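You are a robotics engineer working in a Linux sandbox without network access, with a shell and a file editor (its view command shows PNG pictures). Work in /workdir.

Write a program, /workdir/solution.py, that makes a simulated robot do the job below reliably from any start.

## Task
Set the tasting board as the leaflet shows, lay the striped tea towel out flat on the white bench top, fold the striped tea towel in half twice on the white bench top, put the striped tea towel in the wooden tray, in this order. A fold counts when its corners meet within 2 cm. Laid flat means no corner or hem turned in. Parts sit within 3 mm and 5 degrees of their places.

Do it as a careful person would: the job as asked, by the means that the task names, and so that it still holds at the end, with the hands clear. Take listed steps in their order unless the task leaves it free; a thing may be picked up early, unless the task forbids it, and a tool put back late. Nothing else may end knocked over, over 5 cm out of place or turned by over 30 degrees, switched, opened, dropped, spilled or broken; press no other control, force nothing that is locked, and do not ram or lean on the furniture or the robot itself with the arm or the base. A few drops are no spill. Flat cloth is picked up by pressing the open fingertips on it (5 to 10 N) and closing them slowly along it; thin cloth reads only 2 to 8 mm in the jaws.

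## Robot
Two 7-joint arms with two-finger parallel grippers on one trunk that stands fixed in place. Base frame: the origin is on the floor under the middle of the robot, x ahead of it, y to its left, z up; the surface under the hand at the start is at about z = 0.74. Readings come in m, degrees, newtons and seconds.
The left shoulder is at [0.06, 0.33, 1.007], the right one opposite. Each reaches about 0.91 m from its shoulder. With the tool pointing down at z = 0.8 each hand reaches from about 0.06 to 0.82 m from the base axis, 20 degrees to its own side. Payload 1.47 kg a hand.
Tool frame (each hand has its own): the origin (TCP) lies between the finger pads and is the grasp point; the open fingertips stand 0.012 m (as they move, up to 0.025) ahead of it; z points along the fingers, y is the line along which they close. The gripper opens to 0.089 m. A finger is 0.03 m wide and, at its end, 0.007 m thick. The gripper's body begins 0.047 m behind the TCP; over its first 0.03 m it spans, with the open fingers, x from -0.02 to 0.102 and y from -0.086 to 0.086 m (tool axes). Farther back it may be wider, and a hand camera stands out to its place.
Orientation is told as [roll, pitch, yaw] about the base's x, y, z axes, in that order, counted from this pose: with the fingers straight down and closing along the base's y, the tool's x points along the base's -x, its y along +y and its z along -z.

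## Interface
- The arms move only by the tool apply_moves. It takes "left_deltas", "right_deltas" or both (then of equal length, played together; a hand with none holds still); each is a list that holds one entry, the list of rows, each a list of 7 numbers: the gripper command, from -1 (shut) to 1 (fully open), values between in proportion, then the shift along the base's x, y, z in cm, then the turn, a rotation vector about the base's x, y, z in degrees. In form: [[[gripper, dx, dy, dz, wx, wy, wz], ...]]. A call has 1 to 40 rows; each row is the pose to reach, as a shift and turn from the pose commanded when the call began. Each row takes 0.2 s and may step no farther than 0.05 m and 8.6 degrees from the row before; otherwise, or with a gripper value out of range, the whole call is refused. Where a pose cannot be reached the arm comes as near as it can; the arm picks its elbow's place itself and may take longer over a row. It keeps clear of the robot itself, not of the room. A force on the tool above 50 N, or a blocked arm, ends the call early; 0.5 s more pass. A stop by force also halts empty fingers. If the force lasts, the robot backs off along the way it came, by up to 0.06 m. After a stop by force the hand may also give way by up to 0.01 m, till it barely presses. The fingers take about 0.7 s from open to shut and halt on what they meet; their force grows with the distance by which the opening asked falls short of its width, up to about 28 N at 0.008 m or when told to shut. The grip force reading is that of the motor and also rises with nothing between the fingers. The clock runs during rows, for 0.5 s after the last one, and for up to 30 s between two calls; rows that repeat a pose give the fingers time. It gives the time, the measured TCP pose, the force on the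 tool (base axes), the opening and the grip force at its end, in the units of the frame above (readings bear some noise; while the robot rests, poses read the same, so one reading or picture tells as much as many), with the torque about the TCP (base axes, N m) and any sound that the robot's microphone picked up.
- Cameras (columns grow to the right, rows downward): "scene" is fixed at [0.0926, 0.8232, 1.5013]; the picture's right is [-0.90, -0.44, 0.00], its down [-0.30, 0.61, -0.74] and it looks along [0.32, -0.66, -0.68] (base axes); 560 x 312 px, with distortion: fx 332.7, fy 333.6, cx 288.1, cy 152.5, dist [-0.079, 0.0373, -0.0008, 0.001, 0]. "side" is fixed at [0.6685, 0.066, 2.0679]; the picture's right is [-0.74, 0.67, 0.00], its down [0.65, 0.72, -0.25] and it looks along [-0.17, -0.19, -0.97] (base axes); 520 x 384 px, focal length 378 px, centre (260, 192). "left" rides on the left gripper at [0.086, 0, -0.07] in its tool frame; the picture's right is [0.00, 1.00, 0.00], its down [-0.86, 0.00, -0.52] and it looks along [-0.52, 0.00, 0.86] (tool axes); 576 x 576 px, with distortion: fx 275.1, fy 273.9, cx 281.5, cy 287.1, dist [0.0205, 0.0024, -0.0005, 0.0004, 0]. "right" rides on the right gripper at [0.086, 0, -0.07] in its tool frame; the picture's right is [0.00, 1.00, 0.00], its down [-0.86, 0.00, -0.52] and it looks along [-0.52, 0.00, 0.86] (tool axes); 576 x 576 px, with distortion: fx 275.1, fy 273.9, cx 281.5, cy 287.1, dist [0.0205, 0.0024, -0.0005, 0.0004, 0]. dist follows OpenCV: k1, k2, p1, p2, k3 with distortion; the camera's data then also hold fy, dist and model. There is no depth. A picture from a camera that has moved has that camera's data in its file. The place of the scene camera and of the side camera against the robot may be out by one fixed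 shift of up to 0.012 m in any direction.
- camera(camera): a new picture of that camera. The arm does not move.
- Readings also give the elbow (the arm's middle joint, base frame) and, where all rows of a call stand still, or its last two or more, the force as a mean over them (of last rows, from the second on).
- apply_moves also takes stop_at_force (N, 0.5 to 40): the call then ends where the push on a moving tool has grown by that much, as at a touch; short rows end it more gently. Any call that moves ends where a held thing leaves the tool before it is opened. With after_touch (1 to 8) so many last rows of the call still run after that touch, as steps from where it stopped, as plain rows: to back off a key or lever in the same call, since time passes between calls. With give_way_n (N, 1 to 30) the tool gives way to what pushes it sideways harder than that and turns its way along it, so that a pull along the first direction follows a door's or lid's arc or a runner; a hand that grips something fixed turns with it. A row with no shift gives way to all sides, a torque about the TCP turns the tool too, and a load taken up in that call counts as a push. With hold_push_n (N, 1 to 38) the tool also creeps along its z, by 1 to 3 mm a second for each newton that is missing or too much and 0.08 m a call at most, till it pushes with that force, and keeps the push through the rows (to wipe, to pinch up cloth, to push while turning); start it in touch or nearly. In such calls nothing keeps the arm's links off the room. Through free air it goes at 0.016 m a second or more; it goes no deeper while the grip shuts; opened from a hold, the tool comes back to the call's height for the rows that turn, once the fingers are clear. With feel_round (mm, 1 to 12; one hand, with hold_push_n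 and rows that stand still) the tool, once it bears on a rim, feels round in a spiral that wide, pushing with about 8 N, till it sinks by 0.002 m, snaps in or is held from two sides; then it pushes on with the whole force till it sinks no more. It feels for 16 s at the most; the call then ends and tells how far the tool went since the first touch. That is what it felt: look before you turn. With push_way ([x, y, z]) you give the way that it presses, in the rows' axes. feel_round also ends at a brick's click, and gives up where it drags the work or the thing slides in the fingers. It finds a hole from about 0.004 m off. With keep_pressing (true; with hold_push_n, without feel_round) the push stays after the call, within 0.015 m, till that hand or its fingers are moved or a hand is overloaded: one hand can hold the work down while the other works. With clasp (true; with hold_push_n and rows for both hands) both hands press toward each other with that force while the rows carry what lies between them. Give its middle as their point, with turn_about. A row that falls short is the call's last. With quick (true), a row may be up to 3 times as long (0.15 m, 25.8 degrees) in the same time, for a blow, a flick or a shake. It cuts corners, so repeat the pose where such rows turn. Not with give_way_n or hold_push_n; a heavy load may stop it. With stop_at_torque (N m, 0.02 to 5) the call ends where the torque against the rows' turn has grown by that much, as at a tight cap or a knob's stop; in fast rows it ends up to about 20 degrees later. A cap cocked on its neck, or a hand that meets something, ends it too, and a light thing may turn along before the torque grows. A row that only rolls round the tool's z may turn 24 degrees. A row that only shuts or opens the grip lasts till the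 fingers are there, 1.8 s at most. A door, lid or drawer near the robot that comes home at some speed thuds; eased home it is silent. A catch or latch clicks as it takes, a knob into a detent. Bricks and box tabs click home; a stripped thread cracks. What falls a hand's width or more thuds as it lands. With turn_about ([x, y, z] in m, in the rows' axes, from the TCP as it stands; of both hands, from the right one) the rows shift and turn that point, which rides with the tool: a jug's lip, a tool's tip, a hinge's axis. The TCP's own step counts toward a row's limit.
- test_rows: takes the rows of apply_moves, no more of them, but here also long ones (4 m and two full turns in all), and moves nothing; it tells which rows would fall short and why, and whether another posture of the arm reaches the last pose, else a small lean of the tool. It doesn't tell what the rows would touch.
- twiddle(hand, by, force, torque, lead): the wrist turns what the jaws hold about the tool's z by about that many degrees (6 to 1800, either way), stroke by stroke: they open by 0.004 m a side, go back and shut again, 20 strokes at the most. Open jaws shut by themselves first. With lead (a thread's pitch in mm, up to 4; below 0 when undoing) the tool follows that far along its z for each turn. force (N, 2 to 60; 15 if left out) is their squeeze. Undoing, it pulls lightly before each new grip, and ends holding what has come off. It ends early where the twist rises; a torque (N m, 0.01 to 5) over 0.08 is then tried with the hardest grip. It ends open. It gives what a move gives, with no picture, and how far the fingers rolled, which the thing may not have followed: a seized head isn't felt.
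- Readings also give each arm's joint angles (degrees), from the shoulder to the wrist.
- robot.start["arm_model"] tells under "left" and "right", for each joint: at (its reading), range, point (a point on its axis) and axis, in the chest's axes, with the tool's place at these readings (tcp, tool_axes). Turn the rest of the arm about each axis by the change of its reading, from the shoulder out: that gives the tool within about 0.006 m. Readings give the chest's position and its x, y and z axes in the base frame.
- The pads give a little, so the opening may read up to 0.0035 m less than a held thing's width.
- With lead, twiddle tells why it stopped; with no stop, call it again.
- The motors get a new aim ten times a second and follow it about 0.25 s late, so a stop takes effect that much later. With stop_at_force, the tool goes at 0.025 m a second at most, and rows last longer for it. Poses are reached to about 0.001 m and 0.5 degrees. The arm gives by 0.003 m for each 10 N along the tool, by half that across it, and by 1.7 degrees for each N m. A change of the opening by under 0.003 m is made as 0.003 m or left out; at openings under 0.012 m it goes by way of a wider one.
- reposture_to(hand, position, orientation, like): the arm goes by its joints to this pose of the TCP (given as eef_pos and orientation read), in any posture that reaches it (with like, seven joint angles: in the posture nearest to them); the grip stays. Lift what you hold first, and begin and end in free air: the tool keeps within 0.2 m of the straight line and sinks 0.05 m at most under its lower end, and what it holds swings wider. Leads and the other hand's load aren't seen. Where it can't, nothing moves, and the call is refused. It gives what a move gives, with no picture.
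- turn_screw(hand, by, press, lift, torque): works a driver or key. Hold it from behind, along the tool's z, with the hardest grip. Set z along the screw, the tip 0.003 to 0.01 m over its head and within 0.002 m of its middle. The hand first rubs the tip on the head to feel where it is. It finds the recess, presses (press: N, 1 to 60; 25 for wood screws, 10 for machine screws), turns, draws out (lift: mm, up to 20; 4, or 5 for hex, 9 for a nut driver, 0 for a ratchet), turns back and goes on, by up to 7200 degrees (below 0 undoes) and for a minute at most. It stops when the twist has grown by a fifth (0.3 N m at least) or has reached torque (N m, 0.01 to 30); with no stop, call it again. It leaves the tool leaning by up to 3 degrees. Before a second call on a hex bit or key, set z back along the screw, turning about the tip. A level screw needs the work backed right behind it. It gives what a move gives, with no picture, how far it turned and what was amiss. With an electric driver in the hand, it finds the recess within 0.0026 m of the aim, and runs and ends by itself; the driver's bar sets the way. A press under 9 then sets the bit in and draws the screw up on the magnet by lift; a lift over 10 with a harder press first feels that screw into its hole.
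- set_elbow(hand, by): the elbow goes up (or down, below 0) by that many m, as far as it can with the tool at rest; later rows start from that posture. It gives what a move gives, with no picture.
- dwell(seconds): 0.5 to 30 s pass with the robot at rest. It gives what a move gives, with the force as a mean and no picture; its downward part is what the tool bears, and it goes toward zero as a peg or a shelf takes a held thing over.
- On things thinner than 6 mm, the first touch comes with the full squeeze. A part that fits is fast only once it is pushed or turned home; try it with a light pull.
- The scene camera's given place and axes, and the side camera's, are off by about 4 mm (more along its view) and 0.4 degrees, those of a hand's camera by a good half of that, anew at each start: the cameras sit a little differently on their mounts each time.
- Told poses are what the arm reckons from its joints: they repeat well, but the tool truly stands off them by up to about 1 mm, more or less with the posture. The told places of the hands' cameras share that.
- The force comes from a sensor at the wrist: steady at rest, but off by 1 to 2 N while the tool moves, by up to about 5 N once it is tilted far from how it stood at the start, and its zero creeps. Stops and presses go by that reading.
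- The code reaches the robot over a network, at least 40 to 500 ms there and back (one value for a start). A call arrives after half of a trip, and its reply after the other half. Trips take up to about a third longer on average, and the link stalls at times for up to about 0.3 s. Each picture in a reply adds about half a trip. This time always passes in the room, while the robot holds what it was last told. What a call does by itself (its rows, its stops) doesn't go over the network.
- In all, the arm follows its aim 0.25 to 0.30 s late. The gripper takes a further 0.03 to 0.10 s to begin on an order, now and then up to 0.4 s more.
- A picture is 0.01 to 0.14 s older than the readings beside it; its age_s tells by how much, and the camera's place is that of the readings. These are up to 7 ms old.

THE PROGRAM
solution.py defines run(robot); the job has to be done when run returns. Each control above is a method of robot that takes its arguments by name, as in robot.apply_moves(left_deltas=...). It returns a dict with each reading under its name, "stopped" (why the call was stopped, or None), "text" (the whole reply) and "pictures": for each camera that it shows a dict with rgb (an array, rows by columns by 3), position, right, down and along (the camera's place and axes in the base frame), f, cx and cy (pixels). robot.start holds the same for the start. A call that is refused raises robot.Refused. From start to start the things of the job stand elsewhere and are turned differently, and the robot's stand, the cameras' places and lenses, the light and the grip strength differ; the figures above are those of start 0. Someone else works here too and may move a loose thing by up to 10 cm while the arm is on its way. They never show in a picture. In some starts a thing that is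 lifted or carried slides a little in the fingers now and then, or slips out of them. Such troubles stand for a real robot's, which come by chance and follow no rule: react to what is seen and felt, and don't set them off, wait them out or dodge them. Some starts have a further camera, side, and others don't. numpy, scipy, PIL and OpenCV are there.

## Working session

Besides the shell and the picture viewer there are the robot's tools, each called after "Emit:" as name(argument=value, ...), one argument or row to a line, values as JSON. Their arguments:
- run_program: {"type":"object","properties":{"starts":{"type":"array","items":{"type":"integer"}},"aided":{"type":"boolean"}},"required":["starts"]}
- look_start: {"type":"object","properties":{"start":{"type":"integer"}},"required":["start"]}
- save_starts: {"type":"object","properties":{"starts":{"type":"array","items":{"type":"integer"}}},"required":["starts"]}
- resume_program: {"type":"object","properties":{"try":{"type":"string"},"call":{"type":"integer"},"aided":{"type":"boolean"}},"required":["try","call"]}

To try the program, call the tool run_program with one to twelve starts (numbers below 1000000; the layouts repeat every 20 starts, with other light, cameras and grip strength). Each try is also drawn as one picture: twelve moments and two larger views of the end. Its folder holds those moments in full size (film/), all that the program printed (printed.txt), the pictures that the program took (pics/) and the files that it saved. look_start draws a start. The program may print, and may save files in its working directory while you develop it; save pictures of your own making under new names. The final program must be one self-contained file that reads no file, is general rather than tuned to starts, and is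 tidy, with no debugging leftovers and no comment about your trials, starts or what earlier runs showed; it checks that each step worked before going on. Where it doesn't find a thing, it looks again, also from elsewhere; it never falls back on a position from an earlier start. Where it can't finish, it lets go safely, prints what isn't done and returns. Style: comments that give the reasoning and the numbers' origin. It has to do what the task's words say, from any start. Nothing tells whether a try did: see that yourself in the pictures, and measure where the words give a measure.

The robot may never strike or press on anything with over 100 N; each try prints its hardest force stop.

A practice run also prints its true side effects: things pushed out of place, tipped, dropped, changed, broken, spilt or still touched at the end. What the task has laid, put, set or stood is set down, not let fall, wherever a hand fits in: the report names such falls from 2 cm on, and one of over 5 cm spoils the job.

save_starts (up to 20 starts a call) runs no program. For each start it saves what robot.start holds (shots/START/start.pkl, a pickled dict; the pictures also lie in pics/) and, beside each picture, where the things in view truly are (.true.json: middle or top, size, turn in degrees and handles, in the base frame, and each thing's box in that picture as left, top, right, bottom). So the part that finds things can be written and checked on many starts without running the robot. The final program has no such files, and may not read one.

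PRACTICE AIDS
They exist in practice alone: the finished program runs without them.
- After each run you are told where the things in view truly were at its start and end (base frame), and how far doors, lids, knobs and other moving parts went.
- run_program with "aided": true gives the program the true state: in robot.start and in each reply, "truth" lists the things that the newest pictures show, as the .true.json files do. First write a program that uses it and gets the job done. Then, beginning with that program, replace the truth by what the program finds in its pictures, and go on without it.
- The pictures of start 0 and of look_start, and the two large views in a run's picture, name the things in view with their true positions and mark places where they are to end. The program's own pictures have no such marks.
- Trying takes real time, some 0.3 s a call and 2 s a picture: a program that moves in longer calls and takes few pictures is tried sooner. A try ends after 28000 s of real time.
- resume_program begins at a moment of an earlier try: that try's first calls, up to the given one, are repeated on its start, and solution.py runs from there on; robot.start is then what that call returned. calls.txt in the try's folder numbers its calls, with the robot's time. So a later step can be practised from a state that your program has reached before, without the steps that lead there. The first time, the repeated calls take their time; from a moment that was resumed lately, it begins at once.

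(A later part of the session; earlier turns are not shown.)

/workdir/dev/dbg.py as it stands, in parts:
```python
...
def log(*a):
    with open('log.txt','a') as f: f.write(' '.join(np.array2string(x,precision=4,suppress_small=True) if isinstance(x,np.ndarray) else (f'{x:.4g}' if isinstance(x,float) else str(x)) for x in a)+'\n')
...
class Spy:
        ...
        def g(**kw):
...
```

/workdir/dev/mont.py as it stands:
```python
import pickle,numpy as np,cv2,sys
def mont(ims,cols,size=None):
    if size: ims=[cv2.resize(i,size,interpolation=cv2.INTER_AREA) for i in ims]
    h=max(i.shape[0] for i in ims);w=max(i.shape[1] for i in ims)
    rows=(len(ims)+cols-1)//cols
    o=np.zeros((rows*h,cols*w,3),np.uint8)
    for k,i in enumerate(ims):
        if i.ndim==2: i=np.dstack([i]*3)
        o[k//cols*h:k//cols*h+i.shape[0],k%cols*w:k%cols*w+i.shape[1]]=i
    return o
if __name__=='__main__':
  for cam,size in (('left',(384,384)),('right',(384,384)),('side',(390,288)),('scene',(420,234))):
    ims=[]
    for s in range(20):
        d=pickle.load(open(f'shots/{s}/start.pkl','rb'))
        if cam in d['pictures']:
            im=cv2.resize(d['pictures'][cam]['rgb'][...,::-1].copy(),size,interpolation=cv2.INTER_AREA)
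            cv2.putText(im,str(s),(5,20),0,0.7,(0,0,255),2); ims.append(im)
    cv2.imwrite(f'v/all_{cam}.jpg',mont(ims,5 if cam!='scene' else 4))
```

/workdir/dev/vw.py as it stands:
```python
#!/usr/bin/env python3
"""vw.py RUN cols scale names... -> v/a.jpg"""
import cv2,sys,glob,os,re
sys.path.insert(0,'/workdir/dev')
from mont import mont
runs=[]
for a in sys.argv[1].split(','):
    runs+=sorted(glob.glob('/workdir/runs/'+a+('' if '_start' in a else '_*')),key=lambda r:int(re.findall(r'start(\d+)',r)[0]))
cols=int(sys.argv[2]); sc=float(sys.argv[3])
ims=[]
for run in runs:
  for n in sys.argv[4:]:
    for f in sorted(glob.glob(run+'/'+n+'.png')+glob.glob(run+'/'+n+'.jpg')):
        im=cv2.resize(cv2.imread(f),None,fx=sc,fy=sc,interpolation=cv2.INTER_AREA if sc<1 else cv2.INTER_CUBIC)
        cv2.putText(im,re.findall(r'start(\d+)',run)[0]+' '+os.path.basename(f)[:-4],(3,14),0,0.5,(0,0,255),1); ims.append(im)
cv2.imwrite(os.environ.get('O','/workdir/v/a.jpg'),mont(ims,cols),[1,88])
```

Emit:
run_program(
  starts=[1,2,5,8,9,10,11,13,15,17],
  aided=true,
)

```text
start 1: the program ran to its end; ended at 207 s after 68 calls; force stops 1, the hardest at 50 N; side effects: none; picture: runs/007_start1/film.png
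truly, at the start (base frame, m): tasting board middle [0.505, 0.132, 0.749], turned -46.0 degrees; brewing cup middle [0.336, 0.132, 0.768], turned 135.0 degrees; china lid middle [0.234, 0.358, 0.754], turned -179.0 degrees; tasting bowl middle [0.438, 0.343, 0.759], turned 151.0 degrees; tasting bowl middle [0.344, 0.368, 0.759], turned 130.0 degrees; tasting bowl middle [0.338, 0.269, 0.759], turned -158.0 degrees; striped tea towel middle [0.433, -0.199, 0.756], its own corners [[0.332, -0.192, 0.741], [0.423, -0.214, 0.741], [0.531, -0.133, 0.741], [0.419, -0.15, 0.752]], 24% lying open; white bench top top [0.546, -0.16, 0.74], turned -90.0 degrees; towel tray top [0.386, -0.52, 0.745], turned -90.0 degrees; leaflet middle [0.742, 0.129, 0.873], turned -88.0 degrees; wooden tray middle [0.386, -0.52, 0.752], turned -90.0 degrees
truly, at the end (base frame, m): tasting board middle [0.505, 0.132, 0.749], turned -46.0 degrees; brewing cup middle [0.336, 0.132, 0.768], turned 135.0 degrees; china lid middle [0.234, 0.358, 0.754], turned -179.0 degrees; tasting bowl middle [0.438, 0.343, 0.759], turned 151.0 degrees; tasting bowl middle [0.344, 0.368, 0.759], turned 130.0 degrees; tasting bowl middle [0.338, 0.269, 0.759], turned -158.0 degrees; striped tea towel middle [0.504, -0.248, 0.75], its own corners [[0.523, -0.158, 0.752], [0.483, -0.282, 0.745], [0.384, -0.247, 0.743], [0.395, -0.229, 0.741]], 29% lying open; white bench top top [0.546, -0.16, 0.74], turned -90.0 degrees; towel tray top [0.386, -0.52, 0.745], turned -90.0 degrees; wooden tray middle [0.386, -0.52, 0.752], turned -90.0 degrees

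start 2: the program ran to its end; ended at 199 s after 67 calls; force stops 0; side effects: none; picture: runs/007_start2/film.png
truly, at the start (base frame, m): tasting board middle [0.524, 0.218, 0.749], turned 111.0 degrees; brewing cup middle [0.6, 0.39, 0.768], turned -112.0 degrees; china lid middle [0.47, 0.443, 0.754], turned 97.0 degrees; tasting bowl middle [0.287, 0.215, 0.759], turned -52.0 degrees; tasting bowl middle [0.314, 0.353, 0.759], turned -100.0 degrees; tasting bowl middle [0.309, 0.104, 0.759], turned 147.0 degrees; striped tea towel middle [0.501, -0.055, 0.759], its own corners [[0.401, -0.017, 0.741], [0.473, -0.082, 0.741], [0.61, -0.013, 0.741], [0.494, 0.02, 0.741]], 24% lying open; white bench top top [0.596, -0.06, 0.74], turned -90.0 degrees; towel tray top [0.436, -0.42, 0.745], turned -90.0 degrees; wooden tray middle [0.436, -0.42, 0.752], turned -90.0 degrees; leaflet middle [0.781, 0.266, 0.873], turned -91.0 degrees
truly, at the end (base frame, m): tasting board middle [0.524, 0.218, 0.749], turned 111.0 degrees; brewing cup middle [0.6, 0.39, 0.768], turned -112.0 degrees; china lid middle [0.47, 0.443, 0.754], turned 97.0 degrees; tasting bowl middle [0.287, 0.215, 0.759], turned -52.0 degrees; tasting bowl middle [0.314, 0.353, 0.759], turned -100.0 degrees; tasting bowl middle [0.311, 0.087, 0.759], turned 160.0 degrees; striped tea towel middle [0.422, 0.049, 0.752], its own corners [[0.361, 0.062, 0.754], [0.595, 0.088, 0.768], [0.286, 0.079, 0.787], [0.424, -0.043, 0.746]], 36% lying open; white bench top top [0.596, -0.06, 0.74], turned -90.0 degrees; towel tray top [0.436, -0.422, 0.745], turned -90.0 degrees; wooden tray middle [0.436, -0.422, 0.752], turned -90.0 degrees

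start 5: the program ran to its end; ended at 193 s after 68 calls; force stops 1, the hardest at 65 N; side effects: none; picture: runs/007_start5/film.png
truly, at the start (base frame, m): tasting board middle [0.651, 0.256, 0.749], turned 151.0 degrees; brewing cup middle [0.492, 0.22, 0.768], turned 170.0 degrees; china lid middle [0.42, 0.317, 0.754], turned 108.0 degrees; tasting bowl middle [0.391, 0.201, 0.759], turned 76.0 degrees; tasting bowl middle [0.686, 0.418, 0.759], turned -22.0 degrees; tasting bowl middle [0.509, 0.432, 0.759], turned 153.0 degrees; striped tea towel middle [0.548, -0.063, 0.76], its own corners [[0.46, -0.046, 0.741], [0.513, -0.093, 0.741], [0.665, 0.002, 0.741], [0.54, -0.085, 0.795]], 20% lying open; white bench top top [0.696, -0.06, 0.74], turned -90.0 degrees; towel tray top [0.536, -0.42, 0.745], turned -90.0 degrees; wooden tray middle [0.536, -0.42, 0.752], turned -90.0 degrees
truly, at the end (base frame, m): tasting board middle [0.651, 0.256, 0.749], turned 151.0 degrees; brewing cup middle [0.492, 0.22, 0.768], turned 170.0 degrees; china lid middle [0.42, 0.317, 0.754], turned 108.0 degrees; tasting bowl middle [0.391, 0.201, 0.759], turned 76.0 degrees; tasting bowl middle [0.686, 0.418, 0.759], turned -22.0 degrees; tasting bowl middle [0.509, 0.432, 0.759], turned 153.0 degrees; striped tea towel middle [0.718, -0.11, 0.75], its own corners [[0.651, -0.137, 0.758], [0.765, -0.056, 0.775], [0.638, -0.123, 0.741], [0.825, -0.111, 0.759]], 25% lying open; white bench top top [0.696, -0.06, 0.74], turned -90.0 degrees; towel tray top [0.536, -0.42, 0.745], turned -90.0 degrees; wooden tray middle [0.536, -0.42, 0.752], turned -90.0 degrees

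start 8: the program ran to its end; ended at 202 s after 65 calls; force stops 0; side effects: none; picture: runs/007_start8/film.png
truly, at the start (base frame, m): tasting board middle [0.524, 0.118, 0.749], turned 106.0 degrees; brewing cup middle [0.497, 0.322, 0.768], turned -82.0 degrees; china lid middle [0.433, 0.419, 0.754], turned 178.0 degrees; tasting bowl middle [0.361, 0.05, 0.759], turned -70.0 degrees; tasting bowl middle [0.383, 0.283, 0.759], turned 55.0 degrees; tasting bowl middle [0.608, 0.324, 0.759], turned -44.0 degrees; striped tea towel middle [0.513, -0.127, 0.759], its own corners [[0.415, -0.148, 0.741], [0.499, -0.173, 0.741], [0.575, -0.02, 0.742], [0.468, -0.05, 0.741]], 21% lying open; white bench top top [0.646, -0.11, 0.74], turned -90.0 degrees; towel tray top [0.486, -0.47, 0.745], turned -90.0 degrees; leaflet middle [0.84, 0.258, 0.873], turned -93.0 degrees
truly, at the end (base frame, m): tasting board middle [0.524, 0.118, 0.749], turned 106.0 degrees; brewing cup middle [0.497, 0.322, 0.768], turned -82.0 degrees; china lid middle [0.433, 0.419, 0.754], turned 178.0 degrees; tasting bowl middle [0.361, 0.05, 0.759], turned -70.0 degrees; tasting bowl middle [0.383, 0.283, 0.759], turned 55.0 degrees; tasting bowl middle [0.608, 0.324, 0.759], turned -44.0 degrees; striped tea towel middle [0.586, -0.16, 0.749], its own corners [[0.631, 0.074, 0.757], [0.535, -0.127, 0.747], [0.663, -0.375, 0.757], [0.426, -0.24, 0.741]], 58% lying open; white bench top top [0.646, -0.11, 0.74], turned -90.0 degrees; towel tray top [0.486, -0.47, 0.745], turned -90.0 degrees; wooden tray middle [0.486, -0.47, 0.752], turned -90.0 degrees

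start 9: the program ran to its end; ended at 167 s after 66 calls; force stops 0; side effects: none; picture: runs/007_start9/film.png
truly, at the start (base frame, m): tasting board middle [0.669, 0.124, 0.749], turned -179.0 degrees; brewing cup middle [0.614, 0.273, 0.768], turned 154.0 degrees; china lid middle [0.581, 0.426, 0.754], turned 150.0 degrees; tasting bowl middle [0.5, 0.229, 0.759], turned -66.0 degrees; tasting bowl middle [0.512, 0.322, 0.759], turned 120.0 degrees; tasting bowl middle [0.473, 0.136, 0.759], turned -37.0 degrees; striped tea towel middle [0.608, -0.115, 0.758], its own corners [[0.53, -0.09, 0.741], [0.586, -0.147, 0.741], [0.713, -0.08, 0.741], [0.606, -0.015, 0.741]], 22% lying open; white bench top top [0.696, -0.11, 0.74], turned -90.0 degrees; towel tray top [0.536, -0.47, 0.745], turned -90.0 degrees; wooden tray middle [0.536, -0.47, 0.752], turned -90.0 degrees
truly, at the end (base frame, m): tasting board middle [0.669, 0.124, 0.749], turned -179.0 degrees; brewing cup middle [0.614, 0.273, 0.768], turned 154.0 degrees; china lid middle [0.581, 0.426, 0.754], turned 150.0 degrees; tasting bowl middle [0.5, 0.229, 0.759], turned -66.0 degrees; tasting bowl middle [0.512, 0.322, 0.759], turned 120.0 degrees; tasting bowl middle [0.473, 0.136, 0.759], turned -37.0 degrees; striped tea towel middle [0.561, -0.004, 0.753], its own corners [[0.71, 0.032, 0.749], [0.474, 0.067, 0.741], [0.604, -0.132, 0.747], [0.516, 0.051, 0.741]], 29% lying open; white bench top top [0.696, -0.11, 0.74], turned -90.0 degrees; towel tray top [0.536, -0.47, 0.745], turned -90.0 degrees; wooden tray middle [0.536, -0.47, 0.752], turned -90.0 degrees

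start 10: the program ran to its end; ended at 184 s after 67 calls; force stops 4, the hardest at 72 N; side effects: none; picture: runs/007_start10/film.png
truly, at the start (base frame, m): tasting board middle [0.507, 0.13, 0.749], turned 41.0 degrees; brewing cup middle [0.547, 0.336, 0.768], turned 107.0 degrees; china lid middle [0.453, 0.405, 0.754], turned 104.0 degrees; tasting bowl middle [0.267, 0.035, 0.759], turned -72.0 degrees; tasting bowl middle [0.346, 0.282, 0.759], turned 105.0 degrees; tasting bowl middle [0.331, 0.186, 0.759], turned -143.0 degrees; striped tea towel middle [0.477, -0.116, 0.759], its own corners [[0.368, -0.102, 0.741], [0.441, -0.15, 0.741], [0.564, -0.042, 0.741], [0.512, -0.023, 0.741]], 21% lying open; white bench top top [0.546, -0.11, 0.74], turned -90.0 degrees; towel tray top [0.386, -0.47, 0.745], turned -90.0 degrees; leaflet middle [0.781, 0.211, 0.873], turned -90.0 degrees; wooden tray middle [0.386, -0.47, 0.752], turned -90.0 degrees
truly, at the end (base frame, m): tasting board middle [0.507, 0.13, 0.749], turned 42.0 degrees; brewing cup middle [0.547, 0.336, 0.768], turned 107.0 degrees; china lid middle [0.453, 0.405, 0.754], turned 104.0 degrees; tasting bowl middle [0.314, 0.032, 0.759], turned -93.0 degrees; tasting bowl middle [0.346, 0.282, 0.759], turned 105.0 degrees; tasting bowl middle [0.331, 0.186, 0.759], turned -143.0 degrees; striped tea towel middle [0.421, -0.002, 0.754], its own corners [[0.345, 0.023, 0.741], [0.538, 0.03, 0.751], [0.292, 0.07, 0.78], [0.406, 0.006, 0.762]], 32% lying open; white bench top top [0.546, -0.11, 0.74], turned -90.0 degrees; towel tray top [0.387, -0.471, 0.745], turned -90.0 degrees; wooden tray middle [0.387, -0.471, 0.752], turned -90.0 degrees

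start 11: the program ran to its end; ended at 170 s after 66 calls; force stops 0; side effects: none; picture: runs/007_start11/film.png
truly, at the start (base frame, m): tasting board middle [0.476, 0.075, 0.749], turned 69.0 degrees; brewing cup middle [0.426, 0.249, 0.768], turned -165.0 degrees; china lid middle [0.294, 0.354, 0.754], turned 112.0 degrees; tasting bowl middle [0.55, 0.217, 0.759], turned -93.0 degrees; tasting bowl middle [0.308, 0.215, 0.759], turned 86.0 degrees; tasting bowl middle [0.332, 0.025, 0.759], turned -89.0 degrees; striped tea towel middle [0.419, -0.139, 0.757], its own corners [[0.329, -0.134, 0.741], [0.412, -0.163, 0.741], [0.549, -0.087, 0.741], [0.391, -0.041, 0.741]], 24% lying open; white bench top top [0.546, -0.16, 0.74], turned -90.0 degrees; towel tray top [0.386, -0.52, 0.745], turned -90.0 degrees; leaflet middle [0.771, 0.112, 0.873], turned -92.0 degrees
truly, at the end (base frame, m): tasting board middle [0.476, 0.075, 0.749], turned 69.0 degrees; brewing cup middle [0.426, 0.249, 0.768], turned -165.0 degrees; china lid middle [0.294, 0.354, 0.754], turned 112.0 degrees; tasting bowl middle [0.55, 0.217, 0.759], turned -93.0 degrees; tasting bowl middle [0.308, 0.215, 0.759], turned 86.0 degrees; tasting bowl middle [0.332, 0.025, 0.759], turned -89.0 degrees; striped tea towel middle [0.405, -0.191, 0.744], its own corners [[0.585, -0.058, 0.766], [0.574, -0.322, 0.749], [0.312, -0.313, 0.741], [0.275, -0.046, 0.741]], 82% lying open; white bench top top [0.546, -0.16, 0.74], turned -90.0 degrees; towel tray top [0.386, -0.52, 0.745], turned -90.0 degrees; wooden tray middle [0.386, -0.52, 0.752], turned -90.0 degrees

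start 13: the program crashed; ended at 197 s after 61 calls; force stops 0; side effects: tasting towel is still touched; picture: runs/007_start13/film.png
truly, at the start (base frame, m): tasting board middle [0.631, 0.199, 0.749], turned -5.0 degrees; brewing cup middle [0.652, 0.419, 0.768], turned 30.0 degrees; china lid middle [0.712, 0.511, 0.754], turned -106.0 degrees; tasting bowl middle [0.485, 0.395, 0.759], turned -62.0 degrees; tasting bowl middle [0.459, 0.487, 0.759], turned -19.0 degrees; tasting bowl middle [0.446, 0.115, 0.759], turned -171.0 degrees; striped tea towel middle [0.6, -0.014, 0.757], its own corners [[0.501, -0.031, 0.741], [0.583, -0.05, 0.741], [0.686, 0.082, 0.741], [0.561, 0.1, 0.741]], 26% lying open; white bench top top [0.696, -0.01, 0.74], turned -90.0 degrees; towel tray top [0.536, -0.37, 0.745], turned -90.0 degrees; wooden tray middle [0.536, -0.37, 0.752], turned -90.0 degrees
truly, at the end (base frame, m): tasting board middle [0.705, 0.192, 0.749], turned 2.0 degrees; brewing cup middle [0.652, 0.419, 0.768], turned 30.0 degrees; china lid middle [0.712, 0.511, 0.754], turned -106.0 degrees; tasting bowl middle [0.485, 0.395, 0.759], turned -62.0 degrees; tasting bowl middle [0.459, 0.487, 0.759], turned -19.0 degrees; tasting bowl middle [0.442, 0.072, 0.759], turned 133.0 degrees; striped tea towel middle [0.543, -0.116, 0.749], its own corners [[0.361, -0.092, 0.75], [0.54, -0.126, 0.741], [0.55, -0.169, 0.761], [0.632, -0.181, 0.741]], 31% lying open; white bench top top [0.696, -0.01, 0.74], turned -90.0 degrees; wooden tray middle [0.526, -0.356, 0.752], turned -101.0 degrees
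Traceback (most recent call last):
  File "solution.py", line 519, in run
    x.two(b[1],b[2],var)
    ~~~~~^^^^^^^^^^^^^^^
  File "solution.py", line 484, in two
    s.go({h:[fit_reach(h,A.pose[h].but(z=0.83)),H[h]] for h in HANDS},step=0.035,rest=2)
    ~~~~^^^^^^^^^^^^^^^^^^^^^^^^^^^^^^^^^^^^^^^^^^^^^^^^^^^^^^^^^^^^^^^^^^^^^^^^^^^^^^^^
  File "solution.py", line 426, in go
    if m<-0.01: raise Failed('room')
                ^^^^^^^^^^^^^^^^^^^^
<run_path>.Failed: room

start 15: the program crashed; ended at 123 s after 33 calls; force stops 0; side effects: tasting towel is still touched; picture: runs/007_start15/film.png
truly, at the start (base frame, m): tasting board middle [0.61, 0.187, 0.749], turned 64.0 degrees; brewing cup middle [0.451, 0.214, 0.768], turned 50.0 degrees; china lid middle [0.477, 0.364, 0.754], turned 170.0 degrees; tasting bowl middle [0.356, 0.258, 0.759], turned -81.0 degrees; tasting bowl middle [0.622, 0.409, 0.759], turned -82.0 degrees; tasting bowl middle [0.416, 0.097, 0.759], turned 1.0 degrees; striped tea towel middle [0.547, -0.059, 0.758], its own corners [[0.457, -0.084, 0.741], [0.534, -0.116, 0.741], [0.618, 0.042, 0.741], [0.52, 0.065, 0.741]], 23% lying open; white bench top top [0.646, -0.06, 0.74], turned -90.0 degrees; towel tray top [0.486, -0.42, 0.745], turned -90.0 degrees; leaflet middle [0.869, 0.231, 0.873], turned -92.0 degrees
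truly, at the end (base frame, m): tasting board middle [0.626, 0.183, 0.749], turned 66.0 degrees; brewing cup middle [0.451, 0.214, 0.768], turned 50.0 degrees; china lid middle [0.477, 0.364, 0.754], turned 170.0 degrees; tasting bowl middle [0.356, 0.258, 0.759], turned -81.0 degrees; tasting bowl middle [0.622, 0.409, 0.759], turned -82.0 degrees; tasting bowl middle [0.429, 0.127, 0.763], turned -48.0 degrees; striped tea towel middle [0.477, 0.035, 0.75], its own corners [[0.443, 0.101, 0.748], [0.381, 0.022, 0.745], [0.697, 0.077, 0.746], [0.434, 0.023, 0.743]], 23% lying open; white bench top top [0.646, -0.06, 0.74], turned -90.0 degrees; towel tray top [0.486, -0.42, 0.745], turned -90.0 degrees; wooden tray middle [0.486, -0.42, 0.752], turned -90.0 degrees
Traceback (most recent call last):
  File "solution.py", line 519, in run
    x.two(b[1],b[2],var)
    ~~~~~^^^^^^^^^^^^^^^
  File "solution.py", line 484, in two
    s.go({h:[fit_reach(h,A.pose[h].but(z=0.83)),H[h]] for h in HANDS},step=0.035,rest=2)
    ~~~~^^^^^^^^^^^^^^^^^^^^^^^^^^^^^^^^^^^^^^^^^^^^^^^^^^^^^^^^^^^^^^^^^^^^^^^^^^^^^^^^
  File "solution.py", line 426, in go
    if m<-0.01: raise Failed('room')
                ^^^^^^^^^^^^^^^^^^^^
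<run_path>.Failed: room

start 17: the program ran to its end; ended at 173 s after 66 calls; force stops 0; side effects: none; picture: runs/007_start17/film.png
truly, at the start (base frame, m): tasting board middle [0.591, 0.163, 0.749], turned -52.0 degrees; brewing cup middle [0.32, 0.247, 0.768], turned 129.0 degrees; china lid middle [0.374, 0.398, 0.754], turned -143.0 degrees; tasting bowl middle [0.568, 0.366, 0.759], turned -45.0 degrees; tasting bowl middle [0.547, 0.469, 0.759], turned 90.0 degrees; tasting bowl middle [0.402, 0.068, 0.759], turned -79.0 degrees; striped tea towel middle [0.546, -0.079, 0.759], its own corners [[0.454, -0.07, 0.741], [0.518, -0.122, 0.741], [0.644, -0.033, 0.749], [0.539, -0.071, 0.769]], 22% lying open; white bench top top [0.646, -0.06, 0.74], turned -90.0 degrees; towel tray top [0.486, -0.42, 0.745], turned -90.0 degrees; leaflet middle [0.858, 0.259, 0.873], turned -89.0 degrees; wooden tray middle [0.486, -0.42, 0.752], turned -90.0 degrees
truly, at the end (base frame, m): tasting board middle [0.591, 0.163, 0.749], turned -52.0 degrees; brewing cup middle [0.32, 0.247, 0.768], turned 129.0 degrees; china lid middle [0.374, 0.398, 0.754], turned -143.0 degrees; tasting bowl middle [0.568, 0.366, 0.759], turned -45.0 degrees; tasting bowl middle [0.547, 0.469, 0.759], turned 90.0 degrees; tasting bowl middle [0.387, 0.077, 0.763], turned -75.0 degrees; striped tea towel middle [0.516, -0.097, 0.744], its own corners [[0.694, -0.238, 0.75], [0.687, 0.048, 0.752], [0.402, 0.049, 0.745], [0.439, -0.233, 0.741]], 79% lying open; white bench top top [0.646, -0.06, 0.74], turned -90.0 degrees; towel tray top [0.486, -0.42, 0.745], turned -90.0 degrees; wooden tray middle [0.486, -0.42, 0.752], turned -90.0 degrees
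```

```bash
cd /workdir && python3 dev/vw.py 007_start1,007_start2,007_start5,007_start8,007_start9 5 0.75 'o?' && O=v/b.jpg python3 dev/vw.py 007_start10,007_start11,007_start17,007_start13,007_start15 5 0.75 'o?'
```

```text
(no output)
```

View /workdir/v/a.jpg

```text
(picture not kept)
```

View /workdir/v/b.jpg

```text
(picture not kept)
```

```bash
cd /workdir && for s in 1 2 5 8 9 10 11 13 15 17; do echo "--- $s"; grep -E "===|gaps|span|ROOM" runs/007_start$s/log.txt | tr '\n' ' ' | sed 's/===/\n===/g'; echo; done; grep -h -i -E "force|blocked" runs/007_start{1,5,10}/log.txt | grep -v "stop_at_force" | cut -c1-420
```

```text
--- 1

=== it 0 {'lay': 'edge', 'rel': 'open'} 0.01 0.03 gaps 0.0028 0.0025 span 0.1818 
=== it 1 {'lay': 'bench', 'rel': 'open'} 0.02 0.03 gaps 0.0025 0.002 span 0.1913 
=== it 2 {'lay': 'edge', 'rel': 'press'} 0.005 0.035 gaps 0.0025 0 span 0.368 
=== it 3 {'lay': 'edge', 'rel': 'open'} 0.01 0.03 gaps 0.0025 0.0036 span 0.1463 
--- 2

=== it 0 {'lay': 'edge', 'rel': 'press'} 0.01 0.03 gaps 0.0021 0 span 0.368 
=== it 1 {'lay': 'edge', 'rel': 'open'} 0.005 0.035 gaps 0.0021 0 span 0.368 
=== it 2 {'lay': 'bench', 'rel': 'open'} 0.02 0.03 gaps 0.0012 0.0024 span 0.2066 
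=== it 3 {'lay': 'swing', 'rel': 'press'} 0.02 0.03 gaps 0.0009 0 span 0.3689 
--- 5

=== it 0 {'lay': 'edge', 'rel': 'open'} 0.02 0.03 gaps 0.0019 0 span 0.368 
=== it 1 {'lay': 'bench', 'rel': 'brush'} 0.02 0.03 gaps 0.0019 0.0019 span 0.368 
=== it 2 {'lay': 'bench', 'rel': 'brush'} 0.02 0.03 gaps 0 0.0022 span 0.368 
=== it 3 {'lay': 'bench', 'rel': 'brush'} 0.015 0.04 gaps 0.0041 0.0044 span 0.1365 
--- 8

=== it 0 {'lay': 'edge', 'rel': 'press'} 0.01 0.03 gaps 0.0023 0.0029 span 0.257 
=== it 1 {'lay': 'swing', 'rel': 'brush'} 0.02 0.03 gaps 0 0 span 0.368 
=== it 2 {'lay': 'swing', 'rel': 'open'} 0.02 0.03 gaps 0.0017 0 span 0.3689 
=== it 3 {'lay': 'swing', 'rel': 'open'} 0.005 0.035 gaps 0.0023 0.0023 span 0.3706 
--- 9

=== it 0 {'lay': 'swing', 'rel': 'brush'} 0.01 0.03 gaps 0.0024 0.0016 span 0.2199 
=== it 1 {'lay': 'swing', 'rel': 'press'} 0.015 0.04 gaps 0.0044 0.014 span 0.2683 
=== it 2 {'lay': 'edge', 'rel': 'brush'} 0.005 0.035 gaps 0.0024 0.0024 span 0.2685 
=== it 3 {'lay': 'edge', 'rel': 'press'} 0.01 0.03 gaps 0.0016 0 span 0.368 
--- 10

=== it 0 {'lay': 'edge', 'rel': 'open'} 0.01 0.03 gaps 0.0024 0.0012 span 0.2537 
=== it 1 {'lay': 'bench', 'rel': 'brush'} 0.02 0.03 gaps 0 0.0024 span 0.368 
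=== it 2 {'lay': 'bench', 'rel': 'brush'} 0.015 0.04 gaps 0.0031 0.0029 span 0.3406 
=== it 3 {'lay': 'swing', 'rel': 'open'} 0.02 0.03 gaps 0.0041 0 span 0.368 
--- 11

=== it 0 {'lay': 'swing', 'rel': 'press'} 0.015 0.04 gaps 0.0023 0.0032 span 0.2013 
=== it 1 {'lay': 'swing', 'rel': 'brush'} 0.01 0.03 gaps 0.0016 0.002 span 0.2353 
=== it 2 {'lay': 'edge', 'rel': 'brush'} 0.015 0.04 gaps 0.0023 0.0036 span 0.2397 
=== it 3 {'lay': 'bench', 'rel': 'open'} 0.005 0.035 gaps 0.002 0.0016 span 0.237 
--- 13

=== it 0 {'lay': 'bench', 'rel': 'brush'} 0.015 0.04 gaps 0.0003 0.0027 span 0.368 
=== it 1 {'lay': 'bench', 'rel': 'brush'} 0.01 0.03 !!! ROOM -0.0004024 gaps 0.0027 0 span 0.368 
=== it 2 {'lay': 'edge', 'rel': 'open'} 0.005 0.035 gaps 0.002 0.0024 span 0.1637 
=== it 3 {'lay': 'bench', 'rel': 'brush'} 0.005 0.035 !!! ROOM -0.02534 
--- 15

=== it 0 {'lay': 'bench', 'rel': 'open'} 0.02 0.03 gaps 0.0028 0 span 0.368 
=== it 1 {'lay': 'bench', 'rel': 'open'} 0.005 0.035 !!! ROOM -0.03328 
--- 17

=== it 0 {'lay': 'bench', 'rel': 'brush'} 0.015 0.04 gaps 0.0023 0.0112 span 0.1078 
=== it 1 {'lay': 'swing', 'rel': 'open'} 0.015 0.04 gaps 0.0023 0.0026 span 0.2712 
=== it 2 {'lay': 'edge', 'rel': 'brush'} 0.01 0.03 gaps 0.002 0.002 span 0.2512 
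=== it 3 {'lay': 'swing', 'rel': 'press'} 0.015 0.04 gaps 0.0026 0.0026 span 0.2611 
  #17 51.1s/97 apply  l n5 [0.444, -0.1327, 0.7704] [0.7, -23.9, -144.4] F[0.3, 0.7, 1.5] g0.0297/0.0 J[28, 44, 18, 90, 14, 51, 68] r n5 [0.3717, -0.1767, 0.7695] [-0.7, -24.3, 36.1] F[-0.6, -0.6, 3.7] g0.0308/0.3 J[132, -9, -104, 170, 19, -18, 150] stops so far: 1, the hardest at 50 N stopped in row 4 (right hand): the force on the tool passed its limit at 50 N (the readings are from after the stop); the commanded p
  #59 168.8s/419 apply  l n6 [0.5165, -0.1885, 0.7697] [-0.2, -15.7, -88.0] F[0.3, -0.2, 0.4] g0.0403/0.0 J[36, 50, 13, 81, 1, 37, 135] r n6 [0.5364, -0.3062, 0.7908] [1.0, -15.2, 92.3] F[-0.6, -0.6, 5.9] g0.04/0.0 J[105, -68, -99, 120, -61, 63, 124] stops so far: 1, the hardest at 65 N stopped in row 3 (right hand): the force on the tool passed its limit at 65 N (the readings are from after the stop); the commanded 
  #30 79.2s/173 apply  l n2 [0.266, 0.0285, 0.7791] [-0.1, 0.0, -88.9] F[2.1, -1.4, 3.5] g0.0245/1.0 J[24, 3, 30, 150, -3, 26, 149] r n2 [0.2684, -0.2292, 0.7848] [0.6, 0.6, 91.0] F[0.1, 0.7, -0.2] g0.0295/0.0 J[35, -25, -13, 175, -12, 30, 123] stops so far: 1, the hardest at 72 N stopped in row 2 (left hand): the force on the tool passed its limit at 72 N (the readings are from after the stop); the commanded pose is
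  #44 116.8s/283 apply  l n2 [0.3989, -0.2094, 0.7746] [0.1, -0.1, -113.9] F[-0.2, 0.0, 0.0] g0.0396/0.0 J[38, 48, 26, 82, -24, 54, 137] r n2 [0.3204, -0.3584, 0.7886] [0.1, 0.5, 66.3] F[-1.4, 2.2, 5.3] g0.0461/1.8 J[38, -26, -53, 168, -39, 35, 135] stops so far: 2, the hardest at 72 N stopped in row 2 (right hand): the force on the tool passed its limit at 53 N (the readings are from after the stop); the commanded p
  #45 118.4s/287 apply  l n6 [0.4002, -0.2075, 0.7679] [0.1, -0.1, -113.9] F[-0.2, -0.1, 0.2] g0.0396/0.1 J[38, 49, 25, 83, -24, 53, 137] r n6 [0.3223, -0.3595, 0.7892] [0.5, 0.4, 66.1] F[-1.4, 0.7, 6.2] g0.0403/0.3 J[38, -25, -53, 167, -38, 35, 134] stops so far: 3, the hardest at 72 N stopped in row 4 (right hand): the force on the tool passed its limit at 66 N (the readings are from after the stop); the commanded 
  #59 160.5s/400 apply  l n6 [0.4042, -0.0344, 0.7696] [0.2, 0.0, -70.5] F[-0.2, 0.0, 1.4] g0.0295/0.1 J[20, 26, 26, 120, -19, 36, 170] r n6 [0.5117, -0.3335, 0.766] [0.6, -0.4, 109.7] F[-0.5, 0.0, 3.9] g0.03/0.0 J[132, -26, -133, 130, -32, 36, 93] stops so far: 4, the hardest at 72 N stopped in row 4 (right hand): the force on the tool passed its limit at 50 N (the readings are from after the stop); the commanded po
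```

```bash
cd /workdir && cat > dev/pin.py <<'E'
import re,sys,glob
for f in sorted(glob.glob('/workdir/runs/%s_*/log.txt'%sys.argv[1])):
    L=[l for l in open(f) if not l.startswith('        T')]
    for i,l in enumerate(L):
        if l.startswith('===') : hd=l.strip()
        if l.startswith('gaps'):
            rows=[x for x in L[max(0,i-6):i] if 'apply' in x][-3:]
            P=[re.findall(r'([lr]) n\d+ \[(.*?)\] \[(.*?)\] F\[(.*?)\] g([\d.]+)/([\d.]+)',x) for x in rows]
            for k in (0,1):
                try:
                    a,b,c=(p[k] for p in P)
                    print(f.split('/')[-2][4:],hd[-11:],a[0],'ori',a[2].ljust(20),'z',a[1].split(',')[2],'Fz',a[3].split(',')[2],'| z',b[1].split(',')[2],'Fz',b[3].split(',')[2],'g',b[4],b[5],'| up',c[4],'  FAIL' if float(c[4])<0.001 else '', 'left' if 'held thing' in rows[-1] else '')
                except Exception as e: print(e)
E
python3 dev/pin.py 007
```

```text
start1 } 0.01 0.03 l ori 0.7, -23.9, -144.4   z  0.7704 Fz  1.5 | z  0.7701 Fz  3.68 g 0.0067 2.6 | up 0.0028  
start1 } 0.01 0.03 r ori -0.7, -24.3, 36.1    z  0.7695 Fz  3.7 | z  0.7708 Fz  8.66 g 0.0045 8.1 | up 0.0025  
start1 } 0.02 0.03 l ori 0.6, -8.2, -109.0    z  0.768 Fz  9.1 | z  0.769 Fz  8.23 g 0.0025 28.3 | up 0.0025  
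start1 } 0.02 0.03 r ori -0.2, -7.3, 70.9     z  0.7674 Fz  18.07 | z  0.7683 Fz  5.41 g 0.0056 5.2 | up 0.002  
start1 0.005 0.035 l ori 0.6, -0.2, -89.1     z  0.7664 Fz  7.39 | z  0.7674 Fz  7.81 g 0.0067 19.5 | up 0.0025  left
start1 0.005 0.035 r ori -0.8, -0.2, 90.5     z  0.7656 Fz  8.77 | z  0.7669 Fz  11.93 g 0.0 9.2 | up 0.0   FAIL left
start1 } 0.01 0.03 l ori 0.3, -15.8, -69.9    z  0.7681 Fz  12.55 | z  0.7688 Fz  7.12 g 0.0028 28.2 | up 0.0025  
start1 } 0.01 0.03 r ori -0.8, -16.2, 110.2   z  0.7686 Fz  13.42 | z  0.7699 Fz  10.63 g 0.0039 27.8 | up 0.0036  
start10 } 0.01 0.03 l ori 0.7, -7.8, -136.5    z  0.7682 Fz  7.72 | z  0.7693 Fz  7.99 g 0.0079 9.9 | up 0.0024  
start10 } 0.01 0.03 r ori -0.5, -8.3, 43.7     z  0.7678 Fz  12.37 | z  0.7686 Fz  10.44 g 0.0012 27.8 | up 0.0012  
start10 } 0.02 0.03 l ori -0.6, 0.1, -89.4     z  0.7839 Fz  0.14 | z  0.7822 Fz  0.15 g 0.0 22.9 | up 0.0   FAIL 
start10 } 0.02 0.03 r ori -0.6, -0.1, 90.9     z  0.7669 Fz  9.93 | z  0.768 Fz  7.05 g 0.0067 5.8 | up 0.0024  
start10  0.015 0.04 l ori 0.1, -0.1, -113.9    z  0.7679 Fz  0.2 | z  0.7678 Fz  2.77 g 0.0031 24.9 | up 0.0031  
start10  0.015 0.04 r ori 0.5, 0.4, 66.1       z  0.7892 Fz  6.2 | z  0.7918 Fz  2.71 g 0.0029 9.6 | up 0.0029  
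start10 } 0.02 0.03 l ori 0.2, 0.0, -70.5      z  0.7696 Fz  1.4 | z  0.7697 Fz  2.69 g 0.0055 3.5 | up 0.0041  
start10 } 0.02 0.03 r ori 0.6, -0.4, 109.7     z  0.766 Fz  3.9 | z  0.7656 Fz  3.32 g 0.0 22.9 | up 0.0   FAIL 
start11  0.015 0.04 l ori 0.1, -7.9, -129.4    z  0.7674 Fz  7.35 | z  0.7681 Fz  6.82 g 0.0029 11.2 | up 0.0023  
start11  0.015 0.04 r ori 0.1, -8.1, 50.8      z  0.768 Fz  13.26 | z  0.7694 Fz  9.56 g 0.0036 10.3 | up 0.0032  
start11 } 0.01 0.03 l ori -0.1, -0.3, -82.8    z  0.7663 Fz  10.69 | z  0.7662 Fz  5.6 g 0.0016 26.4 | up 0.0016  
start11 } 0.01 0.03 r ori -0.9, 0.1, 97.2      z  0.7661 Fz  8.88 | z  0.767 Fz  8.34 g 0.002 27.6 | up 0.002  
start11  0.015 0.04 l ori 0.0, -0.1, -83.3     z  0.7655 Fz  7.58 | z  0.7669 Fz  6.97 g 0.0032 8.0 | up 0.0023  
start11  0.015 0.04 r ori -0.6, -0.1, 97.1     z  0.766 Fz  9.14 | z  0.7689 Fz  16.11 g 0.0092 26.5 | up 0.0036  
start11 0.005 0.035 l ori 0.4, 0.2, -79.0      z  0.7653 Fz  6.74 | z  0.7662 Fz  6.51 g 0.002 27.7 | up 0.002  
start11 0.005 0.035 r ori -0.5, 0.1, 101.5     z  0.7654 Fz  7.7 | z  0.7667 Fz  9.6 g 0.0072 2.3 | up 0.0016  
start13  0.015 0.04 l ori 0.6, -7.7, -135.5    z  0.7671 Fz  6.3 | z  0.7685 Fz  6.88 g 0.0017 3.5 | up 0.0003   FAIL left
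start13  0.015 0.04 r ori -0.2, -8.3, 44.7     z  0.7665 Fz  7.38 | z  0.7679 Fz  7.75 g 0.0031 5.6 | up 0.0027  left
start13 } 0.01 0.03 l ori 0.0, -0.4, -28.5     z  0.7663 Fz  2.41 | z  1.1456 Fz  -0.2 g 0.0027 4.0 | up 0.0027  
start13 } 0.01 0.03 r ori -1.2, 0.4, 152.3     z  0.7723 Fz  8.3 | z  1.1444 Fz  0.0 g 0.0 23.1 | up 0.0   FAIL 
start13 0.005 0.035 l ori 0.5, -16.4, -78.2    z  0.7677 Fz  12.74 | z  0.7686 Fz  8.5 g 0.0031 6.9 | up 0.002  
start13 0.005 0.035 r ori 0.2, -16.0, 101.9    z  0.7681 Fz  14.03 | z  0.7696 Fz  8.06 g 0.0024 28.6 | up 0.0024  
start15 } 0.02 0.03 l ori -0.1, -0.3, -22.9    z  0.7663 Fz  6.53 | z  0.7662 Fz  4.4 g 0.0028 4.1 | up 0.0028  left
start15 } 0.02 0.03 r ori -0.6, 0.7, 156.9     z  0.7717 Fz  18.83 | z  0.7739 Fz  14.14 g 0.0032 2.5 | up 0.0   FAIL left
start17  0.015 0.04 l ori 0.3, -16.1, -62.4    z  0.7676 Fz  8.91 | z  0.7695 Fz  8.78 g 0.0023 4.5 | up 0.0023  
start17  0.015 0.04 r ori -0.7, -15.9, 117.9   z  0.7673 Fz  7.78 | z  0.769 Fz  8.12 g 0.0116 27.5 | up 0.0112  
start17  0.015 0.04 l ori -0.2, -0.2, -118.8   z  0.7662 Fz  7.63 | z  0.7668 Fz  6.79 g 0.0023 8.1 | up 0.0023  
start17  0.015 0.04 r ori -0.8, -0.2, 60.9     z  0.7662 Fz  8.05 | z  0.7673 Fz  10.51 g 0.0089 28.2 | up 0.0026  
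start17 } 0.01 0.03 l ori 0.1, -0.1, -89.8     z  0.7666 Fz  6.62 | z  0.7665 Fz  5.71 g 0.002 27.5 | up 0.002  
start17 } 0.01 0.03 r ori -0.3, 0.0, 89.8      z  0.7658 Fz  5.32 | z  0.7673 Fz  8.24 g 0.0073 9.8 | up 0.002  
start17  0.015 0.04 l ori 0.5, 0.0, -96.5      z  0.7665 Fz  6.96 | z  0.7682 Fz  8.97 g 0.0033 5.0 | up 0.0026  
start17  0.015 0.04 r ori -0.3, 0.1, 83.5      z  0.7644 Fz  9.38 | z  0.7659 Fz  9.68 g 0.0026 12.4 | up 0.0026  
start2 } 0.01 0.03 l ori 0.4, -24.0, -122.0   z  0.7694 Fz  13.55 | z  0.7703 Fz  9.89 g 0.0024 27.9 | up 0.0021  left
start2 } 0.01 0.03 r ori -0.3, -23.9, 58.3    z  0.7694 Fz  26.6 | z  0.7702 Fz  10.44 g 0.0 16.1 | up 0.0   FAIL left
start2 0.005 0.035 l ori 0.1, 0.0, -28.1      z  0.7647 Fz  9.19 | z  0.765 Fz  6.76 g 0.0021 22.6 | up 0.0021  left
start2 0.005 0.035 r ori -0.3, 0.1, 151.6     z  0.7658 Fz  5.69 | z  0.7664 Fz  5.36 g 0.0 16.7 | up 0.0   FAIL left
start2 } 0.02 0.03 l ori 0.7, -0.1, -106.1    z  0.7657 Fz  7.83 | z  0.7662 Fz  8.15 g 0.0012 27.9 | up 0.0012  
start2 } 0.02 0.03 r ori -0.4, -0.2, 73.8     z  0.7669 Fz  11.77 | z  0.7674 Fz  6.4 g 0.0069 3.4 | up 0.0024  
start2 } 0.02 0.03 l ori 0.1, -0.2, -61.2     z  0.7672 Fz  8.11 | z  0.7669 Fz  5.8 g 0.0009 25.1 | up 0.0009   FAIL 
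start2 } 0.02 0.03 r ori 0.0, 0.0, 118.5      z  0.7662 Fz  9.84 | z  0.7659 Fz  6.04 g 0.0 21.4 | up 0.0   FAIL 
start5 } 0.02 0.03 l ori 0.1, -7.8, -136.6    z  0.7678 Fz  7.79 | z  0.7675 Fz  6.39 g 0.0019 24.3 | up 0.0019  left
start5 } 0.02 0.03 r ori -0.1, -8.2, 43.5     z  0.7681 Fz  11.02 | z  0.7683 Fz  8.03 g 0.0059 6.3 | up 0.0   FAIL left
start5 } 0.02 0.03 l ori 0.5, -0.2, -85.1     z  0.7684 Fz  10.74 | z  0.7687 Fz  8.14 g 0.0056 5.2 | up 0.0019  
start5 } 0.02 0.03 r ori -0.1, 0.0, 94.8      z  0.7665 Fz  7.99 | z  0.7666 Fz  5.54 g 0.0048 2.3 | up 0.0019  
start5 } 0.02 0.03 l ori -0.1, 0.0, -45.6     z  0.7664 Fz  6.11 | z  0.7658 Fz  3.72 g 0.0 19.9 | up 0.0   FAIL 
start5 } 0.02 0.03 r ori -0.3, 0.1, 134.5     z  0.7679 Fz  7.62 | z  0.7677 Fz  6.24 g 0.0048 4.0 | up 0.0022  
start5  0.015 0.04 l ori -0.2, -15.7, -88.0   z  0.7697 Fz  0.4 | z  0.771 Fz  3.47 g 0.0041 24.4 | up 0.0041  
start5  0.015 0.04 r ori 1.0, -15.2, 92.3     z  0.7908 Fz  5.9 | z  0.7954 Fz  12.14 g 0.01 23.4 | up 0.0044  
start8 } 0.01 0.03 l ori 0.7, -7.9, -115.4    z  0.7692 Fz  8.64 | z  0.7697 Fz  8.03 g 0.0029 4.1 | up 0.0023  
start8 } 0.01 0.03 r ori -0.3, -8.2, 64.7     z  0.7668 Fz  9.33 | z  0.7681 Fz  8.76 g 0.0087 6.3 | up 0.0029  
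start8 } 0.02 0.03 l ori 0.0, -0.5, -80.1     z  0.768 Fz  11.64 | z  0.7677 Fz  6.85 g 0.0 16.6 | up 0.0   FAIL left
start8 } 0.02 0.03 r ori 0.2, 0.0, 99.9       z  0.7662 Fz  13.61 | z  0.7662 Fz  4.3 g 0.0 17.1 | up 0.0   FAIL left
start8 } 0.02 0.03 l ori -0.1, -0.2, -81.2    z  0.7679 Fz  11.49 | z  0.7679 Fz  6.7 g 0.0017 20.7 | up 0.0017  
start8 } 0.02 0.03 r ori -0.2, -0.2, 99.0     z  0.7668 Fz  11.97 | z  0.7665 Fz  4.67 g 0.0043 2.6 | up 0.0   FAIL 
start8 0.005 0.035 l ori 0.8, 0.2, -153.8     z  0.7689 Fz  8.7 | z  0.7702 Fz  8.69 g 0.0029 6.3 | up 0.0023  
start8 0.005 0.035 r ori 0.4, -0.4, 26.7      z  0.7659 Fz  7.84 | z  0.7673 Fz  8.0 g 0.0029 5.9 | up 0.0023  
start9 } 0.01 0.03 l ori 0.4, -15.7, -136.2   z  0.7692 Fz  9.36 | z  0.7695 Fz  7.01 g 0.0024 28.0 | up 0.0024  
start9 } 0.01 0.03 r ori -0.3, -16.1, 43.7    z  0.7679 Fz  11.39 | z  0.7687 Fz  8.81 g 0.002 26.0 | up 0.0016  
start9  0.015 0.04 l ori 0.5, 0.1, -85.9      z  0.7651 Fz  7.04 | z  0.7668 Fz  7.77 g 0.0048 19.2 | up 0.0044  
start9  0.015 0.04 r ori -0.5, 0.1, 94.0      z  0.7644 Fz  6.23 | z  0.7665 Fz  9.97 g 0.0136 27.5 | up 0.014  
start9 0.005 0.035 l ori 0.0, 0.0, -97.9      z  0.766 Fz  8.95 | z  0.7667 Fz  6.66 g 0.0028 8.5 | up 0.0024  
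start9 0.005 0.035 r ori -0.8, -0.1, 81.8     z  0.7649 Fz  8.13 | z  0.7659 Fz  9.79 g 0.0024 24.3 | up 0.0024  
start9 } 0.01 0.03 l ori 0.4, 0.3, -101.1     z  0.7658 Fz  7.86 | z  0.7663 Fz  5.82 g 0.0016 27.8 | up 0.0016  left
start9 } 0.01 0.03 r ori -0.4, 0.0, 78.8      z  0.7648 Fz  12.53 | z  0.7659 Fz  4.91 g 0.0 19.4 | up 0.0   FAIL left
```

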